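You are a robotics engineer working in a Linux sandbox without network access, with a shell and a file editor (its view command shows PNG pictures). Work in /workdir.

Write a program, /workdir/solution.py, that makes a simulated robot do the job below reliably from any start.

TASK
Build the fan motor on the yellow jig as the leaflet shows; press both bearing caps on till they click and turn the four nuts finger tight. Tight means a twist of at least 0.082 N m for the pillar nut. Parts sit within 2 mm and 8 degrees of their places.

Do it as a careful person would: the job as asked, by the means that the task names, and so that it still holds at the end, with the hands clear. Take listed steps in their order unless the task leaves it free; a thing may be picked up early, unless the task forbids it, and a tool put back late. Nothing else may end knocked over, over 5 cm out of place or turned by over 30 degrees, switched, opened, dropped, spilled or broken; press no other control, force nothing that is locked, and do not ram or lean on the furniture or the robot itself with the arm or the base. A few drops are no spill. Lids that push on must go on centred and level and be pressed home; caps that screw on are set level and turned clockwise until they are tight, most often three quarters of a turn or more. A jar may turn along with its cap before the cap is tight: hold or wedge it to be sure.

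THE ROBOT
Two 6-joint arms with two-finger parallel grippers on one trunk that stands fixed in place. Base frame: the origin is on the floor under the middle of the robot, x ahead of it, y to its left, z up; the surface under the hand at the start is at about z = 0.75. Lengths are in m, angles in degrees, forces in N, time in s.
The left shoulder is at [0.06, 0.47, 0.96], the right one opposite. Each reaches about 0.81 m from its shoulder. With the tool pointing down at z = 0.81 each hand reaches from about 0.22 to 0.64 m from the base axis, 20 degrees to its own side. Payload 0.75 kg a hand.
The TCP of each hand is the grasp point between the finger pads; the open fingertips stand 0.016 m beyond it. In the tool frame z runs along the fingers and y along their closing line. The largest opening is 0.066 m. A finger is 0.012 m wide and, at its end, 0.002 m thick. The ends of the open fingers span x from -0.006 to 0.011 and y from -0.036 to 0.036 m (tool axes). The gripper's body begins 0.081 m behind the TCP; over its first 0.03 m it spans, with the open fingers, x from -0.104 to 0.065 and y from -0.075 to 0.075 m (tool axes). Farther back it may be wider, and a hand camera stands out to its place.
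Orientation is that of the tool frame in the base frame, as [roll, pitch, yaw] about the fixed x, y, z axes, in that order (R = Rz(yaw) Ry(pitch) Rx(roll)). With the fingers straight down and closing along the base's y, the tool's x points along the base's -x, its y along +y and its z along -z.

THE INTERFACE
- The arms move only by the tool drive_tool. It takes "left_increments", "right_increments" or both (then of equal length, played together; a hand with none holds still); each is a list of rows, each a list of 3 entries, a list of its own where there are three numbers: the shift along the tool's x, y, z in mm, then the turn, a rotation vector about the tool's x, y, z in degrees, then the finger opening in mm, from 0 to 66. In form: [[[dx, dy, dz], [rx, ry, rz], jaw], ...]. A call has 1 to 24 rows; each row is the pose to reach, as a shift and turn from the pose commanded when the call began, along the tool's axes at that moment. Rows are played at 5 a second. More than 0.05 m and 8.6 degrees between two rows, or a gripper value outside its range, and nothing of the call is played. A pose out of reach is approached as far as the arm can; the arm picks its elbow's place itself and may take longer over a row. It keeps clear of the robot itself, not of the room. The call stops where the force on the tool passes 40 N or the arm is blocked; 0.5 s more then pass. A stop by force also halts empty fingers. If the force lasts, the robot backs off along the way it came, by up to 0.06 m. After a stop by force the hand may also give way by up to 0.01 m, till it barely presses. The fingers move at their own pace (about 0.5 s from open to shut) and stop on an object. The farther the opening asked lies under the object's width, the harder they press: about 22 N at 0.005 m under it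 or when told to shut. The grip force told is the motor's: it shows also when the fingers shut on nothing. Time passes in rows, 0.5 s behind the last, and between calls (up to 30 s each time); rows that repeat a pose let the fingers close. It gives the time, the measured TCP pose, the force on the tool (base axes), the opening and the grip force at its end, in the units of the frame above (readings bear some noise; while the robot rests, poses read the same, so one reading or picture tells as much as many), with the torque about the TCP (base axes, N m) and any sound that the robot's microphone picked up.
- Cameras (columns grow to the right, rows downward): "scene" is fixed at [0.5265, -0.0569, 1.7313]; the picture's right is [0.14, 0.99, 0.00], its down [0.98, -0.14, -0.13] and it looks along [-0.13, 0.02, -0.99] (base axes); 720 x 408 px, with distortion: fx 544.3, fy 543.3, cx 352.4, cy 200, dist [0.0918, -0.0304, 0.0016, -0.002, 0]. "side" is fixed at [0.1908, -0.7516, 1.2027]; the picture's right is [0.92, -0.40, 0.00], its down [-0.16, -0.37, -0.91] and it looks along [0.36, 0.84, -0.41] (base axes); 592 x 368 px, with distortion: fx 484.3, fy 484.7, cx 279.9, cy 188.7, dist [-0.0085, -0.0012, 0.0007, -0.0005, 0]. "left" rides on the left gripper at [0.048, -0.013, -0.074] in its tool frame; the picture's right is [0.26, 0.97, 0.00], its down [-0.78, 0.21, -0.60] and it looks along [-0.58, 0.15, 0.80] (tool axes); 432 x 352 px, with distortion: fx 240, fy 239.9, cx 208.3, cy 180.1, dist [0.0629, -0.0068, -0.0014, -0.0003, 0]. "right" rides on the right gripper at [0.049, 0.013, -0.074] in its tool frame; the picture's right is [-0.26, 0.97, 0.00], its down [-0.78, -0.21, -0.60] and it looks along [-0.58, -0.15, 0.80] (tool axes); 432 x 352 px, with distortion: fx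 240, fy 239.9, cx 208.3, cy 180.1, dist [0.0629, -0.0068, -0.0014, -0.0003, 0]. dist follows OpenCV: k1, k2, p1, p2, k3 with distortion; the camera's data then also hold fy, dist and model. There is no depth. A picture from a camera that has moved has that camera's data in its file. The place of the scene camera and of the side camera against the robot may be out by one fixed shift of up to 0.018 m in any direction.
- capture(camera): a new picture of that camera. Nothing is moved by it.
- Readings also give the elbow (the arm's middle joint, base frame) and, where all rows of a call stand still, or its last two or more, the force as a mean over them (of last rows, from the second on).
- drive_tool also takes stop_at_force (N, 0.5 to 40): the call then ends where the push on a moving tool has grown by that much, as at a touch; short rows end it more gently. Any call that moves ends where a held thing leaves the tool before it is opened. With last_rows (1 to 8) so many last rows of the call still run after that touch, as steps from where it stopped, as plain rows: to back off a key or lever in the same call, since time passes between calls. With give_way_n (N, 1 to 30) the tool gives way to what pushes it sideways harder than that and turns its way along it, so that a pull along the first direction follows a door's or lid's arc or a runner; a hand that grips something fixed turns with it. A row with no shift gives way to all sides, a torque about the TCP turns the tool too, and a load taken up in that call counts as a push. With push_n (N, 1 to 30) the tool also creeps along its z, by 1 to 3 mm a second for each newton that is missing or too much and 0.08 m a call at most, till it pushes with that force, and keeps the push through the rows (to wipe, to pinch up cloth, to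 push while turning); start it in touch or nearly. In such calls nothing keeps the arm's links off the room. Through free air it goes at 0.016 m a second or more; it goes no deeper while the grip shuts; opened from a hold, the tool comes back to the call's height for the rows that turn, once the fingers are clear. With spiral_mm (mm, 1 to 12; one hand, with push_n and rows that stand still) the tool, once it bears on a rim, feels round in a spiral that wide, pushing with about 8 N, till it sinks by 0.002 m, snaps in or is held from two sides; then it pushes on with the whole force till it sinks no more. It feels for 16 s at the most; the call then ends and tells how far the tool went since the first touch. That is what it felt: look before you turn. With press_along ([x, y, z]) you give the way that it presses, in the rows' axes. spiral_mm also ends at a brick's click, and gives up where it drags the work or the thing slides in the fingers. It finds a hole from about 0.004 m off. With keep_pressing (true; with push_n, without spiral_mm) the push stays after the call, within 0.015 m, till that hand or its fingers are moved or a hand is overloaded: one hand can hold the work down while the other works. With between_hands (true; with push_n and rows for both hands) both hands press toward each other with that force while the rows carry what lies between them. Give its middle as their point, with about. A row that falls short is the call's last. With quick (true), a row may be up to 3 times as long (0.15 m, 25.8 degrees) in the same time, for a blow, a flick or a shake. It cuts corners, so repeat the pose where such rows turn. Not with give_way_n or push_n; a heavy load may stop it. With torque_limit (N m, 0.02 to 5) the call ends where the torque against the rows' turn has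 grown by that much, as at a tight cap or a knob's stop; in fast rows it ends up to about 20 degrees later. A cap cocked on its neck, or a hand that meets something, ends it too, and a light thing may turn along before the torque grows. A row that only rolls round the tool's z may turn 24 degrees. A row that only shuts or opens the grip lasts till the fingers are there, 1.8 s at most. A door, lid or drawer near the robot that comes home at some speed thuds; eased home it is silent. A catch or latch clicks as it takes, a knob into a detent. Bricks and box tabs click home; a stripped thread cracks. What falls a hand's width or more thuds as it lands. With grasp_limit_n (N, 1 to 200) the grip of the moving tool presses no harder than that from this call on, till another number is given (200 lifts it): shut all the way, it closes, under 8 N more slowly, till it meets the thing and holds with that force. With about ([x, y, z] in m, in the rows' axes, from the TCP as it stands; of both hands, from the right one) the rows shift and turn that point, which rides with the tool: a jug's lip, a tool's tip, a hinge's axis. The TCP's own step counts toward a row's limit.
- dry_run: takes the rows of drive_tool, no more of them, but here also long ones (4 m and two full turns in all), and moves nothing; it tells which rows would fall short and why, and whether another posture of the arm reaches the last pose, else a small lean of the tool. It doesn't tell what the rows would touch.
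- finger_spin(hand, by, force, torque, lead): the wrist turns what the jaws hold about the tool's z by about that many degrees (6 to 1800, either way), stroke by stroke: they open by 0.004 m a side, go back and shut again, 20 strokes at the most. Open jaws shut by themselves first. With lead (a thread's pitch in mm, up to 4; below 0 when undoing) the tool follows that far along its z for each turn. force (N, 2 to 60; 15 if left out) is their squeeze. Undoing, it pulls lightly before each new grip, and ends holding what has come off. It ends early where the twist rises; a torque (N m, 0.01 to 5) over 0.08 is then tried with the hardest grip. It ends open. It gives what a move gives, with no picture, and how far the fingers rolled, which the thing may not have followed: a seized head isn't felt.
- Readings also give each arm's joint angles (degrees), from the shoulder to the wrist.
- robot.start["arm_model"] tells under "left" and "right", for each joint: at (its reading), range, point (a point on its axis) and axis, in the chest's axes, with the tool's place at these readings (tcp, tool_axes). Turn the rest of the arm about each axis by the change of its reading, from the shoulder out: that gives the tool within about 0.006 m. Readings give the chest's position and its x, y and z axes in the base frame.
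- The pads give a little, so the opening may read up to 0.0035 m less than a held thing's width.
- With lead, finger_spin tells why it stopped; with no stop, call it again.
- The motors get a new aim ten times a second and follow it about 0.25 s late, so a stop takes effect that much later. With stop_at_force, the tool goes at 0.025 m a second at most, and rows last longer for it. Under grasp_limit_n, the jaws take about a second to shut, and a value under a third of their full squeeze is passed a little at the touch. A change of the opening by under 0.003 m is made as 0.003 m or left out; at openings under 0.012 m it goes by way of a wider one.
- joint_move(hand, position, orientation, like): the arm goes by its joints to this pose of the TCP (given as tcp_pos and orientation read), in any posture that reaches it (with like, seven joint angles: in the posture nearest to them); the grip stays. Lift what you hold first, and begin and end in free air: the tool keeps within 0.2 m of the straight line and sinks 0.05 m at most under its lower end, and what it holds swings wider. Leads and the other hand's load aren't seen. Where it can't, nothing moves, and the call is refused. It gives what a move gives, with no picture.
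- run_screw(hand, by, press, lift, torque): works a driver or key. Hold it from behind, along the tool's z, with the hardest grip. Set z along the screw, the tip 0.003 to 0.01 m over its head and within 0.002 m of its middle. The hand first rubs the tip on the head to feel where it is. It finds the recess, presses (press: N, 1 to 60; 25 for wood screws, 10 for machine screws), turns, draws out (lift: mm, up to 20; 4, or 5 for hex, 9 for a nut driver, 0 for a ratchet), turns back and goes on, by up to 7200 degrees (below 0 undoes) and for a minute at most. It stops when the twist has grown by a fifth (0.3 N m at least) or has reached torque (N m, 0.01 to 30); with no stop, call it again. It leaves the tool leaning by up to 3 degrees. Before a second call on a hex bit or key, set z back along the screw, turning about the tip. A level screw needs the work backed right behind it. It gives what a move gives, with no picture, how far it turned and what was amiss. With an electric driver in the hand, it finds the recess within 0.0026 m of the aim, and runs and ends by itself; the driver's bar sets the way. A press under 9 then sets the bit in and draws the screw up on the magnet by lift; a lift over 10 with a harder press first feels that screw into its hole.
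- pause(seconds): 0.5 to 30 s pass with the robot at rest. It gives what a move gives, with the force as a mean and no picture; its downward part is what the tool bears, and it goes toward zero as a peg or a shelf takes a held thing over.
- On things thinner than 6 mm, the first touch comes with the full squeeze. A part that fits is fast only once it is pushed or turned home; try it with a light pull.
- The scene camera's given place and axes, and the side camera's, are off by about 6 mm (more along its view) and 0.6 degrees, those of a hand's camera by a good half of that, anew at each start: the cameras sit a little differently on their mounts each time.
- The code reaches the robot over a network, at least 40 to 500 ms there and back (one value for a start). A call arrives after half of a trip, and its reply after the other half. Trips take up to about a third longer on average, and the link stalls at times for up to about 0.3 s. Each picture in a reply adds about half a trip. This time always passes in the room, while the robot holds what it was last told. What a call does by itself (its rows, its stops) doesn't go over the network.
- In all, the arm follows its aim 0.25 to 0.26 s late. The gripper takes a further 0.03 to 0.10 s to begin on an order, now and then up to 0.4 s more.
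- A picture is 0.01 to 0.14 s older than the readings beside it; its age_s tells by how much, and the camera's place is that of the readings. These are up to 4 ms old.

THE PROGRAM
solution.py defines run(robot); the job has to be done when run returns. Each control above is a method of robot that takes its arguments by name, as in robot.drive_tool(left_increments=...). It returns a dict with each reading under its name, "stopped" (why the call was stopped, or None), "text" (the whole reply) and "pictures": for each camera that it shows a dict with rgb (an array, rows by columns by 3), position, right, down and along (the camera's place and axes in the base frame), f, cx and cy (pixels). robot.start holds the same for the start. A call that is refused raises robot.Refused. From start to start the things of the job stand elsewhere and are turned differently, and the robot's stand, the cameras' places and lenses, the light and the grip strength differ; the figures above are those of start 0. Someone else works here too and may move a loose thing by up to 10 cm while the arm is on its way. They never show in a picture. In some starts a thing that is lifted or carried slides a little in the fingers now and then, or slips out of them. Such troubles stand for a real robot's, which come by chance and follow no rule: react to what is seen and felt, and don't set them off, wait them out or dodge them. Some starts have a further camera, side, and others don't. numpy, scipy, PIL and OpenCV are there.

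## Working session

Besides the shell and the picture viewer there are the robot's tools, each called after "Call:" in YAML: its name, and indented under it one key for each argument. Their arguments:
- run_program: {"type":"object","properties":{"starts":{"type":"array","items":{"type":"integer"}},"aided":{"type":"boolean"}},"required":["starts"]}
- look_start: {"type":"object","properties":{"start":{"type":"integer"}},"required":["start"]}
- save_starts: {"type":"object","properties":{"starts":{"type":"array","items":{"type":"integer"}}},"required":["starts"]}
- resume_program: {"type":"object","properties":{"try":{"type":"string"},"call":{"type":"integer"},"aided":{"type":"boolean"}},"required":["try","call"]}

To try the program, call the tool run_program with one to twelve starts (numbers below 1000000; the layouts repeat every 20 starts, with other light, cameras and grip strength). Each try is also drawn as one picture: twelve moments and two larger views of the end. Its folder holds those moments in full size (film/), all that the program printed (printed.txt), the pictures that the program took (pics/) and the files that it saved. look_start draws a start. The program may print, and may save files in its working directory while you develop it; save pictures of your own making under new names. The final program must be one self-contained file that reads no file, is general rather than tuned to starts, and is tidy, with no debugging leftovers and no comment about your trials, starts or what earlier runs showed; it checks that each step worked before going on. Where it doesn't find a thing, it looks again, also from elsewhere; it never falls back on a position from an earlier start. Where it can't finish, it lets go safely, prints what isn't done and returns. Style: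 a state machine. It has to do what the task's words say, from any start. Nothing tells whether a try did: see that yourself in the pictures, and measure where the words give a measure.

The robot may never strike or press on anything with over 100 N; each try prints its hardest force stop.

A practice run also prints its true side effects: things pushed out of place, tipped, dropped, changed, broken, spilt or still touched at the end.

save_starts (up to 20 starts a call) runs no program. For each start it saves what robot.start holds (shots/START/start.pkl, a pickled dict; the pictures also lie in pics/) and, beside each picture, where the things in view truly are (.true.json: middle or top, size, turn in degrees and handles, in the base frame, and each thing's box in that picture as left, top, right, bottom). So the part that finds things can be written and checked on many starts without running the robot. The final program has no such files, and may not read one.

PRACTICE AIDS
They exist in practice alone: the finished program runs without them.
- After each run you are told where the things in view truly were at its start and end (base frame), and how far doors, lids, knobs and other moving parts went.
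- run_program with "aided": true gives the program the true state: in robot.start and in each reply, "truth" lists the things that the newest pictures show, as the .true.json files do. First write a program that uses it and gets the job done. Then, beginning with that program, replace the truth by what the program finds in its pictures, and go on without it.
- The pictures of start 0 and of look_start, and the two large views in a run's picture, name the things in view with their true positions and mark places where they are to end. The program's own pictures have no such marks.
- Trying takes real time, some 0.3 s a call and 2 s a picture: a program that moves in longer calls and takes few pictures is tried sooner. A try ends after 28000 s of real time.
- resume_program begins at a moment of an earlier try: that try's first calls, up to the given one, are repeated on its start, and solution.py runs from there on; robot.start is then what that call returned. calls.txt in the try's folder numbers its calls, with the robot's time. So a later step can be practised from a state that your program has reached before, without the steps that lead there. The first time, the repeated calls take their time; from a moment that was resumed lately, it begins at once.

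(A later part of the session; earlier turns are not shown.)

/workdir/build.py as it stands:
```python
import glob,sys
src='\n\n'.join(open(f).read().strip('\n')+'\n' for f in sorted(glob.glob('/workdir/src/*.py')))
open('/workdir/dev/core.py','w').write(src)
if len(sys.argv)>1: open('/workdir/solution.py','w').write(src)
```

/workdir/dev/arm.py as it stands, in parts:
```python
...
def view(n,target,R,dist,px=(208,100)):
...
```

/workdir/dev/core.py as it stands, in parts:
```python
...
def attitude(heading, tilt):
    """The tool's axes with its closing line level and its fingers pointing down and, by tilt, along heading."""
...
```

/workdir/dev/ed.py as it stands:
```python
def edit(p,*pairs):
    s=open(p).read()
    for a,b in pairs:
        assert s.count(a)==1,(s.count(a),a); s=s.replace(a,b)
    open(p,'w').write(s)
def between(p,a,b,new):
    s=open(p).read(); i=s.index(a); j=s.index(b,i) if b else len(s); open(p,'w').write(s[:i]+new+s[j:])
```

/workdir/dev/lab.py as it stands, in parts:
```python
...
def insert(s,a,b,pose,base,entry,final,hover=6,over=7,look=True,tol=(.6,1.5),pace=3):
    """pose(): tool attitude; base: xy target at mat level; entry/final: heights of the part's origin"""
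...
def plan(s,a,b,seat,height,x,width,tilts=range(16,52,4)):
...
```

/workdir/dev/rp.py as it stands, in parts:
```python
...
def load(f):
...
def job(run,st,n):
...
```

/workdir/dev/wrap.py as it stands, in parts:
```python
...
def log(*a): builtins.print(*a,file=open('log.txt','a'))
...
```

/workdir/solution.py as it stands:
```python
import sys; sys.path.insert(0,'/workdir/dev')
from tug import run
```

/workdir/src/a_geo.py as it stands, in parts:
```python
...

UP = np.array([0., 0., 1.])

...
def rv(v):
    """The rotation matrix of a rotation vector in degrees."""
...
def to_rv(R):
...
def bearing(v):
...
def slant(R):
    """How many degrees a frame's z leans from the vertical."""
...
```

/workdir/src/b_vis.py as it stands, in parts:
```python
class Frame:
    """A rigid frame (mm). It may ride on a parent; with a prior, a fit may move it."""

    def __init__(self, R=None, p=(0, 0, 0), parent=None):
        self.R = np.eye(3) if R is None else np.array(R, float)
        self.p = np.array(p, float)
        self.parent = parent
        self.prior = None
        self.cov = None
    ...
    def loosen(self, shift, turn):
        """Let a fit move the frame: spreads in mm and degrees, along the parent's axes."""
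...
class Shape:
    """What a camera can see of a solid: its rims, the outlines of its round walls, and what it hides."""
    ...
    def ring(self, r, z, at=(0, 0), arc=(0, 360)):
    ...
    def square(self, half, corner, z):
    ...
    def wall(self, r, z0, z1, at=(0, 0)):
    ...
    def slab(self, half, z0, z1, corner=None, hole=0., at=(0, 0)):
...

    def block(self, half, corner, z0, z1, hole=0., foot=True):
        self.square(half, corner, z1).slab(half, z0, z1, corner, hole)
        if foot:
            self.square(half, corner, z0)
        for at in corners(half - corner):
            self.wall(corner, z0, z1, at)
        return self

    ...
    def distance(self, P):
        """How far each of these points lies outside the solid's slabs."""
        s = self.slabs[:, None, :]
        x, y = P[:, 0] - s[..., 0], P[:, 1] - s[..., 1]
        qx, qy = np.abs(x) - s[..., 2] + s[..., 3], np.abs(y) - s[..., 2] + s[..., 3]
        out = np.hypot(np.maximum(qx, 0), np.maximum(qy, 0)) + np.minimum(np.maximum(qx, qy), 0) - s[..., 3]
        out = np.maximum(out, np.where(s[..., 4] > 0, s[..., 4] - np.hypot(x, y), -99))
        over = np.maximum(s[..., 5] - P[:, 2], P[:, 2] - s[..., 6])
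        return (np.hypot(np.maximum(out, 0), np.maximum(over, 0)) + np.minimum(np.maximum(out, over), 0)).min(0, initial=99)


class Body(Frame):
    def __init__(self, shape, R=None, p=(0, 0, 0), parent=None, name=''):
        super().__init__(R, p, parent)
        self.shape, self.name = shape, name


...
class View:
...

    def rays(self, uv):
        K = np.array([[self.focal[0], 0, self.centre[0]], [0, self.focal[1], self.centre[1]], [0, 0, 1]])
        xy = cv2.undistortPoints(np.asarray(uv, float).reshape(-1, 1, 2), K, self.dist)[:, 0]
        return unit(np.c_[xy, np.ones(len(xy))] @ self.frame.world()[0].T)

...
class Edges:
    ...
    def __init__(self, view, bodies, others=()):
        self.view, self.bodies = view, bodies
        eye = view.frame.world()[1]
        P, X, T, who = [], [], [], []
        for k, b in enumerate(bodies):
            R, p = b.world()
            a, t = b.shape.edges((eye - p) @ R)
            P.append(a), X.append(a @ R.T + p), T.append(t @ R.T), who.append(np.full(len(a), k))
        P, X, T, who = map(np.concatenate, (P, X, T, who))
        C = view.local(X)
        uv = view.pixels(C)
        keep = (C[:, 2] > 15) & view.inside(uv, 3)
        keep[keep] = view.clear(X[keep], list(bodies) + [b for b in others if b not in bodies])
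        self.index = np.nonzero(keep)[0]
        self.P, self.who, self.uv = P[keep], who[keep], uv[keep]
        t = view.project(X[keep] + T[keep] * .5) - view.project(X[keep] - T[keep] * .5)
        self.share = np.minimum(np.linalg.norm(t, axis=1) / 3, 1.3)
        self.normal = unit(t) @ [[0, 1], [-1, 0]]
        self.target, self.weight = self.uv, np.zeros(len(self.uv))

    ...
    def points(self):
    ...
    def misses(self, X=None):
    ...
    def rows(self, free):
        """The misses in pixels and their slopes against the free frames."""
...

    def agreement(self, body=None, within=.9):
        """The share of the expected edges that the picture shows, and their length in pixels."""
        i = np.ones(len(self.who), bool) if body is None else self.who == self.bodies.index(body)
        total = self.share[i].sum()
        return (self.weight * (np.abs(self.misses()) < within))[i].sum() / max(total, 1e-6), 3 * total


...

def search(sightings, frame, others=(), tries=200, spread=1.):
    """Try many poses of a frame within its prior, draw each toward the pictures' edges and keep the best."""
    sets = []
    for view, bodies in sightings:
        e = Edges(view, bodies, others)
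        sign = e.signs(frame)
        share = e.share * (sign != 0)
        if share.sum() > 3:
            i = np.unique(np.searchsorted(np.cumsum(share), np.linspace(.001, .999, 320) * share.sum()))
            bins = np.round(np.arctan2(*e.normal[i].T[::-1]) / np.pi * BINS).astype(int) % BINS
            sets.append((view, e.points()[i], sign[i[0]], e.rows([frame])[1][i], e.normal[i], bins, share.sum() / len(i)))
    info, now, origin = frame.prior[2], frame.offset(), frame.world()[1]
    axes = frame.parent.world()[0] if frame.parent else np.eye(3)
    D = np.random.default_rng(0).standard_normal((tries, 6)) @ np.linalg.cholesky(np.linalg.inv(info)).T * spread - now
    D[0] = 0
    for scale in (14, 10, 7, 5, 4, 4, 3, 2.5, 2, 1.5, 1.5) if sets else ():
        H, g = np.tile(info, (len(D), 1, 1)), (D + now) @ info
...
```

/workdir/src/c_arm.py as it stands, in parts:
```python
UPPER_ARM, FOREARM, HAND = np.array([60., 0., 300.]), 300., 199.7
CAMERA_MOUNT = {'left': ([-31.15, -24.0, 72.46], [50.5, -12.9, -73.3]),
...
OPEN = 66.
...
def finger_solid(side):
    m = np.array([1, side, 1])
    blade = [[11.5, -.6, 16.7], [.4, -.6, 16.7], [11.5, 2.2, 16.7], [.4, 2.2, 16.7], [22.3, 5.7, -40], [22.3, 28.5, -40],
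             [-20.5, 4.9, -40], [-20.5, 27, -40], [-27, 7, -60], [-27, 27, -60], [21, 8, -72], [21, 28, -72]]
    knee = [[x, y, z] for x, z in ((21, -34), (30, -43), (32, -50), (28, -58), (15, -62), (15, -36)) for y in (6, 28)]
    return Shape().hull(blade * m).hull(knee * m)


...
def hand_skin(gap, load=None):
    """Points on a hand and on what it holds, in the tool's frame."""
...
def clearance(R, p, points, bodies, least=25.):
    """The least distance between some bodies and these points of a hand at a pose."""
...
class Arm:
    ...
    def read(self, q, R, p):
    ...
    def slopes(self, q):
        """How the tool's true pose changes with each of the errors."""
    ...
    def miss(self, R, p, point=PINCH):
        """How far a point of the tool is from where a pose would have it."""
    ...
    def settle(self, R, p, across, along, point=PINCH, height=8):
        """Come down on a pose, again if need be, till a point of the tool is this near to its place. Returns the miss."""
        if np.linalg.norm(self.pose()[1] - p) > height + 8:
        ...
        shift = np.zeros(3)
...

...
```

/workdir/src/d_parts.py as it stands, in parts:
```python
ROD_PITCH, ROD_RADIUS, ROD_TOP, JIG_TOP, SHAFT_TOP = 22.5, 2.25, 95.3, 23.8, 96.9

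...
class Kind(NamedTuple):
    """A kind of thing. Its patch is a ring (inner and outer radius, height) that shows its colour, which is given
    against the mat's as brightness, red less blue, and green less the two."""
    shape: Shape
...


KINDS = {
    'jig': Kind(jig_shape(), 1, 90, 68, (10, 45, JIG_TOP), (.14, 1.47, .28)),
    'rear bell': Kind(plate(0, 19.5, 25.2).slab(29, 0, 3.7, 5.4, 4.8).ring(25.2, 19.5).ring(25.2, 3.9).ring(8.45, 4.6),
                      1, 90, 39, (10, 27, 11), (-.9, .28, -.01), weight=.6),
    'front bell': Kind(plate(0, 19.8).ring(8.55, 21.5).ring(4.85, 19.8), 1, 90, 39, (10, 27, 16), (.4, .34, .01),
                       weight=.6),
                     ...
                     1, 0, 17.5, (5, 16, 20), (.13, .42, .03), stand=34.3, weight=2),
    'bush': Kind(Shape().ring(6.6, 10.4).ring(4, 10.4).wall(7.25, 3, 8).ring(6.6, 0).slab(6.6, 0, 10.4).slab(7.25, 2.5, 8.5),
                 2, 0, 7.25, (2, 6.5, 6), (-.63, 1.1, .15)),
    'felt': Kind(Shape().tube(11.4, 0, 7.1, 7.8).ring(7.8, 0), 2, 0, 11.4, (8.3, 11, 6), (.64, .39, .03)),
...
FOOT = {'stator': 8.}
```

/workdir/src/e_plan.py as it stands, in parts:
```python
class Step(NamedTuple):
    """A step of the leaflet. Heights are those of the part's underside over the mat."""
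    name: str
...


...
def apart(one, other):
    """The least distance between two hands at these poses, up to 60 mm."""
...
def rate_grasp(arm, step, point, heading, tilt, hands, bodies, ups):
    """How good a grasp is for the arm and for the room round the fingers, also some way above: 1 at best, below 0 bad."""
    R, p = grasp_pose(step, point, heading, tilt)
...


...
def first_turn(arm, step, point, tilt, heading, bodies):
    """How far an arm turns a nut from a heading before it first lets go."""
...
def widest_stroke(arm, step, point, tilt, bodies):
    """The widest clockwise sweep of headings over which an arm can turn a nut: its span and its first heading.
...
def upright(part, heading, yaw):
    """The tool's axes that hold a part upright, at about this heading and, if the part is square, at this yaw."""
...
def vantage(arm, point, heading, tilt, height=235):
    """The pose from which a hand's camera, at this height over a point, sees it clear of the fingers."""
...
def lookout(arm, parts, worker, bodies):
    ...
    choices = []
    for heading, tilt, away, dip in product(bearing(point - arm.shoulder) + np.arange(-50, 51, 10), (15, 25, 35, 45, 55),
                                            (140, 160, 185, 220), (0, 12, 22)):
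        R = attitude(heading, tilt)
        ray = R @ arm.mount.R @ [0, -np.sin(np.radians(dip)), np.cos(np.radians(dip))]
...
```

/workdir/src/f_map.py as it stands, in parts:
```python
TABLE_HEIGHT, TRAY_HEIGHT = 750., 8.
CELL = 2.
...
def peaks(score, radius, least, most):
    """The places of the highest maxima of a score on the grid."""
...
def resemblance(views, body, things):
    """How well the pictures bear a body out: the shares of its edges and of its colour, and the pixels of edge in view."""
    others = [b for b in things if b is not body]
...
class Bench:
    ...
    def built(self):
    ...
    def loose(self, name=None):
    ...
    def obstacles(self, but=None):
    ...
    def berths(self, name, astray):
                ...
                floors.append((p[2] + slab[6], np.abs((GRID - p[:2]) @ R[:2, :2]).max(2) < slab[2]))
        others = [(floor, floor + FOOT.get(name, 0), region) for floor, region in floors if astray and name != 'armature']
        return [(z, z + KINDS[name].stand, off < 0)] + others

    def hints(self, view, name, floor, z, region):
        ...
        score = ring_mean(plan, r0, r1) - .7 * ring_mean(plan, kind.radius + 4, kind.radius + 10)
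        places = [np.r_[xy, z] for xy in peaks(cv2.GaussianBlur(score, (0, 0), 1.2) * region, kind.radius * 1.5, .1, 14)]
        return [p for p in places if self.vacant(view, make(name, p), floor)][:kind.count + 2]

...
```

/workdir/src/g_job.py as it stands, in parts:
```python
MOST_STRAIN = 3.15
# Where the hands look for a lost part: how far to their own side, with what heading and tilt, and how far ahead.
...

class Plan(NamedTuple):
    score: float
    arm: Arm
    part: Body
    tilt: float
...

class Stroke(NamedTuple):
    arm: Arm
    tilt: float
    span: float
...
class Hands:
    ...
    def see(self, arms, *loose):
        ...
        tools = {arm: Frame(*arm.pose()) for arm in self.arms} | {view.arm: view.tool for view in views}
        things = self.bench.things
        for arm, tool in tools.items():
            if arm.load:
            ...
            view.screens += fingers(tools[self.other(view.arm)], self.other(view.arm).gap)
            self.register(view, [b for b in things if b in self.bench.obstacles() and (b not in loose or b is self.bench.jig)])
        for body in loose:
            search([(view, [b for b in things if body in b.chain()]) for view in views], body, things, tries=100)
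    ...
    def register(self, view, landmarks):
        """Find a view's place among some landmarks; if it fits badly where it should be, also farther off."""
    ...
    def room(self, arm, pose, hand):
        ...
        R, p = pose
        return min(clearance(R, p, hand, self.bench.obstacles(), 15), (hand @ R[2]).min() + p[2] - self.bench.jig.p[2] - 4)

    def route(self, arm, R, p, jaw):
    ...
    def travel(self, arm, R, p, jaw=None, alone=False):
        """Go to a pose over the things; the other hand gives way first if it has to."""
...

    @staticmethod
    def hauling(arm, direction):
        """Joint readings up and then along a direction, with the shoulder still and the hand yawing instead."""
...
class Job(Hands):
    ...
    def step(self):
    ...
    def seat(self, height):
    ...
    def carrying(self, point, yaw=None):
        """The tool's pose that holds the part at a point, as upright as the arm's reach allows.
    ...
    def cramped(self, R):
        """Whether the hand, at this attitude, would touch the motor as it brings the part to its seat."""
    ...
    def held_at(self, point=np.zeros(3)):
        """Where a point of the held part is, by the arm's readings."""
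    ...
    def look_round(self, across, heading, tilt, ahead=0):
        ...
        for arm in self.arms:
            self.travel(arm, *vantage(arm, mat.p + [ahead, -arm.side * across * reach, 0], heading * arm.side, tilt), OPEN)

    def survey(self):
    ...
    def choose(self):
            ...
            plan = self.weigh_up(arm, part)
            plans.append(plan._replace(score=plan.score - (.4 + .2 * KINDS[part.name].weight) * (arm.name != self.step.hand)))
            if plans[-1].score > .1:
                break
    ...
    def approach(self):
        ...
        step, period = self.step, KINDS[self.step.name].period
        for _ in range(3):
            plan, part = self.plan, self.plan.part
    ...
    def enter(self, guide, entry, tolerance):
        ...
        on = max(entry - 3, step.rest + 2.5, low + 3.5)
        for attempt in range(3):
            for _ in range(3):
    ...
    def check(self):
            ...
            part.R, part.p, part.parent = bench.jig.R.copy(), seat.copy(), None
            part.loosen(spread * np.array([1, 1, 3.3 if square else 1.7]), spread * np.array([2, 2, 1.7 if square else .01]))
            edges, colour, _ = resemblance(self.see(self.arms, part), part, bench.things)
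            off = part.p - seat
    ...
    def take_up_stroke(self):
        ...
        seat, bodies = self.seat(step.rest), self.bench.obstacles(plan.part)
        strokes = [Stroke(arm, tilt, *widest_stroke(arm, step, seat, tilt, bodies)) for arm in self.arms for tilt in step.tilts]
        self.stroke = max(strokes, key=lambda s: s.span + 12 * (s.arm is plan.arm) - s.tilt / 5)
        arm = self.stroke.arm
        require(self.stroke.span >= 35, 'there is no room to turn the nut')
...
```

```bash
cd /workdir; python3 - <<'E'
exec(open('dev/ed.py').read())
between('src/b_vis.py','    def rays(self, uv):','    @staticmethod\n    def sample','')
edit('src/b_vis.py',
("""    def block(self, half, corner, z0, z1, hole=0., foot=True):
        self.square(half, corner, z1).slab(half, z0, z1, corner, hole)
        if foot:
            self.square(half, corner, z0)
""","""    def block(self, half, corner, z0, z1, hole=0.):
        self.square(half, corner, z1).slab(half, z0, z1, corner, hole).square(half, corner, z0)
"""),
("        self.index = np.nonzero(keep)[0]\n",""),
("    def agreement(self, body=None, within=.9):","    def agreement(self):"),
("""        i = np.ones(len(self.who), bool) if body is None else self.who == self.bodies.index(body)
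        total = self.share[i].sum()
        return (self.weight * (np.abs(self.misses()) < within))[i].sum() / max(total, 1e-6), 3 * total
""","""        total = self.share.sum()
        return self.weight[np.abs(self.misses()) < .9].sum() / max(total, 1e-6), 3 * total
"""),
("tries=200, spread=1.):","tries=200):"),
(".T * spread - now",".T - now"),
("""        return (np.hypot(np.maximum(out, 0), np.maximum(over, 0)) + np.minimum(np.maximum(out, over), 0)).min(0, initial=99)
""","""        apart = np.hypot(np.maximum(out, 0), np.maximum(over, 0)) + np.minimum(np.maximum(out, over), 0)
        return apart.min(0, initial=99)
""".replace('apart','distances')),
("""            sets.append((view, e.points()[i], sign[i[0]], e.rows([frame])[1][i], e.normal[i], bins, share.sum() / len(i)))
""","""            slopes = e.rows([frame])[1]
            sets.append((view, e.points()[i], sign[i[0]], slopes[i], e.normal[i], bins, share.sum() / len(i)))
"""),
("class Frame:",'''# ---- Models of solids, and fitting them to the edges in pictures ----

class Frame:'''),
("class Body(Frame):\n",'class Body(Frame):\n    """A shape at a place."""\n\n'))
edit('src/c_arm.py',
("UPPER_ARM, FOREARM, HAND =","# ---- The arms ----\n\nUPPER_ARM, FOREARM, HAND ="),
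("""    blade = [[11.5, -.6, 16.7], [.4, -.6, 16.7], [11.5, 2.2, 16.7], [.4, 2.2, 16.7], [22.3, 5.7, -40], [22.3, 28.5, -40],
             [-20.5, 4.9, -40], [-20.5, 27, -40], [-27, 7, -60], [-27, 27, -60], [21, 8, -72], [21, 28, -72]]
""","""    blade = [[11.5, -.6, 16.7], [.4, -.6, 16.7], [11.5, 2.2, 16.7], [.4, 2.2, 16.7],
             [22.3, 5.7, -40], [22.3, 28.5, -40], [-20.5, 4.9, -40], [-20.5, 27, -40],
             [-27, 7, -60], [-27, 27, -60], [21, 8, -72], [21, 28, -72]]
"""),
('''"""Come down on a pose, again if need be, till a point of the tool is this near to its place. Returns the miss."""''',
 '''"""Come down on a pose, again if need be, till a point of the tool is this near its place. Returns the miss."""'''),
("SAG = ","# How the joints trail their command: degrees per mm/degree of lever, degrees, and N m per degree.\nSAG = "))
edit('src/d_parts.py',
("ROD_PITCH, ROD_RADIUS,","# ---- The jig and the motor's parts ----\n\nROD_PITCH, ROD_RADIUS,"),
("""    'bush': Kind(Shape().ring(6.6, 10.4).ring(4, 10.4).wall(7.25, 3, 8).ring(6.6, 0).slab(6.6, 0, 10.4).slab(7.25, 2.5, 8.5),
                 2, 0,""","""    'bush': Kind(Shape().ring(6.6, 10.4).ring(4, 10.4).wall(7.25, 3, 8).ring(6.6, 0)
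                 .slab(6.6, 0, 10.4).slab(7.25, 2.5, 8.5), 2, 0,"""),
('''    """A kind of thing. Its patch is a ring (inner and outer radius, height) that shows its colour, which is given
    against the mat's as brightness, red less blue, and green less the two."""''',
'''    """A kind of thing. Its period is the turn that leaves it alike (0 if round). Its patch is a ring (inner and outer
    radius, height) that shows its colour, which is given against the mat's as brightness, red less blue, and green
    less the two. Its stand is how high the tray holds it; its weight (N) is given where the arm feels it."""'''))
edit('src/e_plan.py',
("class Step(NamedTuple):\n",'# ---- The leaflet\'s steps, and choosing how to hold the hands for them ----\n\nclass Step(NamedTuple):\n'),
('''    """A step of the leaflet. Heights are those of the part's underside over the mat."""''',
'''    """A step of the leaflet: the hand that is liked for it, the tool's tilts, the grip (its height on the part and
    its place across the finger), the part's width, and the stages (a guide, the height where the part meets it, and
    how well it has to be centred). The part is lowered to low, comes to rest at rest, and sits at this place of the
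    jig. Heights are those of the part's underside over the mat."""'''),
('''"""How good a grasp is for the arm and for the room round the fingers, also some way above: 1 at best, below 0 bad."""''',
 '''"""How good a grasp is for the arm and for the fingers' room, also some way above: 1 at best, below 0 bad."""'''),
("""    for heading, tilt, away, dip in product(bearing(point - arm.shoulder) + np.arange(-50, 51, 10), (15, 25, 35, 45, 55),
                                            (140, 160, 185, 220), (0, 12, 22)):
""","""    for heading, tilt, away, dip in product(bearing(point - arm.shoulder) + np.arange(-50, 51, 10),
                                            (15, 25, 35, 45, 55), (140, 160, 185, 220), (0, 12, 22)):
"""))
edit('src/f_map.py',
("TABLE_HEIGHT, TRAY_HEIGHT =","# ---- Finding the things on the bench ----\n\nTABLE_HEIGHT, TRAY_HEIGHT ="),
('''"""How well the pictures bear a body out: the shares of its edges and of its colour, and the pixels of edge in view."""''',
 '''"""How well the pictures bear a body out: the shares of its edges and its colour, and the edge pixels in view."""'''),
("""        others = [(floor, floor + FOOT.get(name, 0), region) for floor, region in floors if astray and name != 'armature']
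        return [(z, z + KINDS[name].stand, off < 0)] + others
""","""        others = [(floor, floor + FOOT.get(name, 0), region) for floor, region in floors]
        return [(z, z + KINDS[name].stand, off < 0)] + (others if astray and name != 'armature' else [])
"""),
("""        places = [np.r_[xy, z] for xy in peaks(cv2.GaussianBlur(score, (0, 0), 1.2) * region, kind.radius * 1.5, .1, 14)]
""","""        score = cv2.GaussianBlur(score, (0, 0), 1.2) * region
        places = [np.r_[xy, z] for xy in peaks(score, kind.radius * 1.5, .1, 14)]
"""))
edit('src/g_job.py',
("MOST_STRAIN = 3.15","# ---- The job ----\n\nMOST_STRAIN = 3.15"),
("""            self.register(view, [b for b in things if b in self.bench.obstacles() and (b not in loose or b is self.bench.jig)])
""","""            self.register(view, [b for b in self.bench.built() + self.bench.loose() if b not in loose or b is jig])
"""),
("        things = self.bench.things\n        for arm, tool","        things, jig = self.bench.things, self.bench.jig\n        for arm, tool"),
("""        return min(clearance(R, p, hand, self.bench.obstacles(), 15), (hand @ R[2]).min() + p[2] - self.bench.jig.p[2] - 4)
""","""        over_mat = (hand @ R[2]).min() + p[2] - self.bench.jig.p[2]
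        return min(clearance(R, p, hand, self.bench.obstacles(), 15), over_mat - 4)
"""),
("""            self.travel(arm, *vantage(arm, mat.p + [ahead, -arm.side * across * reach, 0], heading * arm.side, tilt), OPEN)
""","""            point = mat.p + [ahead, -arm.side * across * reach, 0]
            self.travel(arm, *vantage(arm, point, heading * arm.side, tilt), OPEN)
"""),
("""            plans.append(plan._replace(score=plan.score - (.4 + .2 * KINDS[part.name].weight) * (arm.name != self.step.hand)))
""","""            dislike = (.4 + .2 * KINDS[part.name].weight) * (arm.name != self.step.hand)
            plans.append(plan._replace(score=plan.score - dislike))
"""),
("""            part.loosen(spread * np.array([1, 1, 3.3 if square else 1.7]), spread * np.array([2, 2, 1.7 if square else .01]))
""","""            part.loosen(*spread * np.array([[1, 1, 3.3], [2, 2, 1.7]] if square else [[1, 1, 1.7], [2, 2, .01]]))
"""),
("""        strokes = [Stroke(arm, tilt, *widest_stroke(arm, step, seat, tilt, bodies)) for arm in self.arms for tilt in step.tilts]
""","""        strokes = [Stroke(arm, tilt, *widest_stroke(arm, step, seat, tilt, bodies))
                   for arm, tilt in product(self.arms, step.tilts)]
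"""),
("        for attempt in range(3):","        for _ in range(3):"),
("class Plan(NamedTuple):\n",'''class Plan(NamedTuple):
    """How an arm moves a part: the tool's tilt, its headings where it takes and gives the part, and its opening.
    With a spot, the part is only set down there for the other arm."""
'''),
("class Stroke(NamedTuple):\n",'''class Stroke(NamedTuple):
    """How an arm turns a nut: the tool's tilt, the degrees of a stroke and the heading where it begins."""
'''))
s=open('src/a_geo.py').read()
open('src/a_geo.py','w').write('''"""Build the fan motor on the yellow jig.

The hands' cameras find the jig and the parts by fitting models of them to the edges in the pictures; the same fits
correct the arms' readings. A state machine then takes the leaflet's steps in turn: it picks the part, centres it over
its guide under the other hand's camera, lowers it and checks its seat; it presses each cap till it clicks, and turns
each nut down till it withstands the twist. Lengths are in mm and angles in degrees.
"""
'''+s.replace("UP = np.array","\n# ---- Geometry ----\n\nUP = np.array",1))
E
python3 build.py; awk 'length>120{print FILENAME": "FNR": "length}' src/*.py; grep -n "def recover" -A32 src/g_job.py | head -5; grep -n "def enter" -A24 src/g_job.py; python3 -c "
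import sys; sys.path.insert(0,'dev')
from rp import *
import time
j=job('054_start133',67,0); j.jolted=False
t=time.time()
for R in (j.plan.part.R, rv([0,-6,0])@j.plan.part.R, rv([0,6,0])@j.plan.part.R):
    j.plan.part.R=R; A,p=j.carrying(j.seat(32)); print(slant(-A),bearing(-A[:,0]),j.cramped(A), clearance(A, j.seat(j.step.low + 3) - A @ j.plan.part.p, hand_skin(13.6),j.bench.built(), 6))
print(time.time()-t)
for s in ('134','138','140'):
  for st in sorted(int(f.split('/')[-1][:-4]) for f in glob.glob('runs/054_start'+s+'/st/*')):
    j=pickle.load(open('runs/054_start'+s+'/st/%d.pkl'%st,'rb'))
    if j.state.name=='FIT' and not KINDS[j.step.name].weight:
        A,p=j.carrying(j.seat(j.step.low)); U=upright(j.plan.part,j.plan.give,0)
        print(j.done,round(clearance(U, j.seat(j.step.low + 3) - U @ j.plan.part.p, hand_skin(j.plan.arm.gap),j.bench.built(), 6),1),round(np.linalg.norm(to_rv(A@U.T)),1), (first_turn(j.plan.arm,j.step,j.seat(j.step.low),j.plan.tilt,j.plan.give,j.bench.obstacles()) if j.done>14 else ''),end='; ')
  print()
"
```

```text
708:    def recover(self):
709-        """Get clear of the things and take the step up again from where it stands."""
710-        if self.failed in (State.SURVEY, State.CHOOSE, State.FIND):
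711-            return State.SURVEY if self.failed is State.SURVEY else State.FIND
712-        arm, part = self.plan.arm, self.plan.part
463:    def enter(self, guide, entry, tolerance):
464-        """Centre the held part over a guide and start it on."""
465-        arm, part, step = self.plan.arm, self.plan.part, self.step
466-        nose = min(part.shape.slabs[:, 5].min(), 0) * UP
467-        low = max(entry - 7, step.low)
468-        on = max(entry - 3, step.rest + 2.5, low + 3.5)
469-        for _ in range(3):
470-            for _ in range(3):
471-                arm.settle(*self.carrying(self.axis(guide, entry + 4)), tolerance, 1.5, part.R @ nose + part.p)
472-                self.track(self.arms, *self.loosened(guide))
473-                if np.hypot(*(self.held_at(nose) - self.axis(guide, entry))[:2]) < tolerance + .2:
474-                    break
475-            if self.held_height() < entry + 8.5:
476-                arm.sink(max(self.held_height() - low, 1))
477-                if self.held_height() > on:
478-                    self.wiggle(self.axis(guide, low))
479-                if self.held_height() <= on:
480-                    return
481-            self.jolted = True
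482-            arm.go(*self.carrying(self.axis(guide, entry + 10)), pace=5)
483-        raise Trouble(f'the {step.name} does not go on')
484-
485-    def loosened(self, guide):
486-        """The guide, freed for a fit as far as it has play, and the jig if the hand may have pushed it."""
487-        body, jig = self.guide(guide), [self.bench.shaken()] if self.jolted else []
36.999999999999936 -51.37463718281162 True -0.10906123915259869
36.99999999999991 -51.3746371828116 True -0.10906123915259869
36.99999999999986 -51.37463718281162 True -0.10906123915259869
0.0299532413482666
1 0.1 1.4 ; 2 0.7 2.3 ; 3 1.3 0.0 ; 6 3.2 0.0 ; 8 2.8 0.0 ; 9 2.1 1.3 ; 10 2.8 0.0 ; 11 3.6 0.0 ; 12 3.3 0.0 ; 13 3.4 0.0 ; 14 3.3 0.0 ; 15 0.3 0.5 20.0; 16 6.0 0.0 45.0; 17 6.0 0.0 50.0; 18 6.0 0.0 60; 
1 -0.2 2.0 ; 2 1.5 0.0 ; 3 1.2 0.0 ; 6 3.2 0.0 ; 8 2.9 0.0 ; 9 2.9 2.7 ; 10 2.9 0.0 ; 11 3.4 0.0 ; 12 3.1 0.0 ; 13 3.2 0.0 ; 14 3.4 0.0 ; 15 -0.3 1.1 20.0; 16 6.0 0.0 35.0; 17 6.0 0.0 40.0; 18 6.0 0.0 60; 
1 -0.2 1.8 ; 2 1.7 0.0 ; 3 1.0 0.0 ; 6 3.2 0.0 ; 8 3.1 0.0 ; 9 3.0 1.2 ; 10 3.6 2.4 ; 11 3.6 0.0 ; 12 3.4 0.0 ; 13 3.4 0.0 ; 14 3.0 0.0 ; 15 -0.2 2.2 20.0; 16 6.0 0.0 39.99999999999999; 17 6.0 0.0 45.0; 18 6.0 0.0 60; 
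```

```bash
cd /workdir; python3 - <<'E'
exec(open('dev/ed.py').read())
between('src/g_job.py','    def cramped(self, R):','    def held_at(','''    def cramped(self, R):
        """Whether the hand, at this attitude, has less room at the part's seat than it was planned to have."""
        plan, hand, seat = self.plan, hand_skin(self.plan.arm.gap), self.seat(self.step.low + 3)
        room, planned = (clearance(A, seat - A @ plan.part.p, hand, self.bench.built(), 1.5)
                         for A in (R, attitude(plan.give, plan.tilt)))
        return plan.spot is None and room < planned - .7

''')
E
python3 build.py; python3 -c "
import sys; sys.path.insert(0,'dev')
from rp import *
import time
for run,st in (('054_start133',67),('054_start134',None)):
  if st is None: st=[int(l.split()[0]) for l in open('runs/'+run+'/log.txt') if 'FIT 1 bush' in l][0]
  j=job(run,st,0); j.jolted=False; R0=j.plan.part.R
  for a in (0,-3,-6,-10,3,6,10):
    j.plan.part.R=rv([0,a,0])@R0; j.attitude=np.eye(3); A,p=j.carrying(j.seat(32)); U=upright(j.plan.part,j.plan.give,0); print(a,round(slant(-U),1),round(slant(-A),1),[round(clearance(X, j.seat(j.step.low + 3) - X @ j.plan.part.p, hand_skin(13.6),j.bench.built(), 6),1) for X in (U,A)])
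"
```

```text
0 41.2 40.2 [np.float64(-1.0), np.float64(-0.8)]
-3 38.2 38.2 [np.float64(-0.5), np.float64(-0.5)]
-6 35.2 35.2 [np.float64(-0.0), np.float64(-0.0)]
-10 31.2 34.8 [np.float64(-0.3), np.float64(0.2)]
3 44.2 40.6 [np.float64(-1.6), np.float64(-0.8)]
6 47.2 40.8 [np.float64(-1.9), np.float64(-0.8)]
10 51.2 40.5 [np.float64(-2.4), np.float64(-0.7)]
0 39.7 38.7 [np.float64(0.1), np.float64(0.5)]
-3 36.7 36.7 [np.float64(1.1), np.float64(1.1)]
-6 33.7 33.7 [np.float64(0.8), np.float64(0.8)]
-10 29.7 34.3 [np.float64(-1.1), np.float64(1.1)]
3 42.7 38.4 [np.float64(-1.0), np.float64(0.6)]
6 45.7 38.1 [np.float64(-1.9), np.float64(0.8)]
10 49.7 38.6 [np.float64(-2.5), np.float64(0.6)]
```

```bash
cd /workdir; cp /tmp/full.py solution.py; cat solution.py
```

```text
import sys; sys.path.insert(0,'/workdir/dev')
from wrap import go
def run(robot): go(robot)  # 2
```

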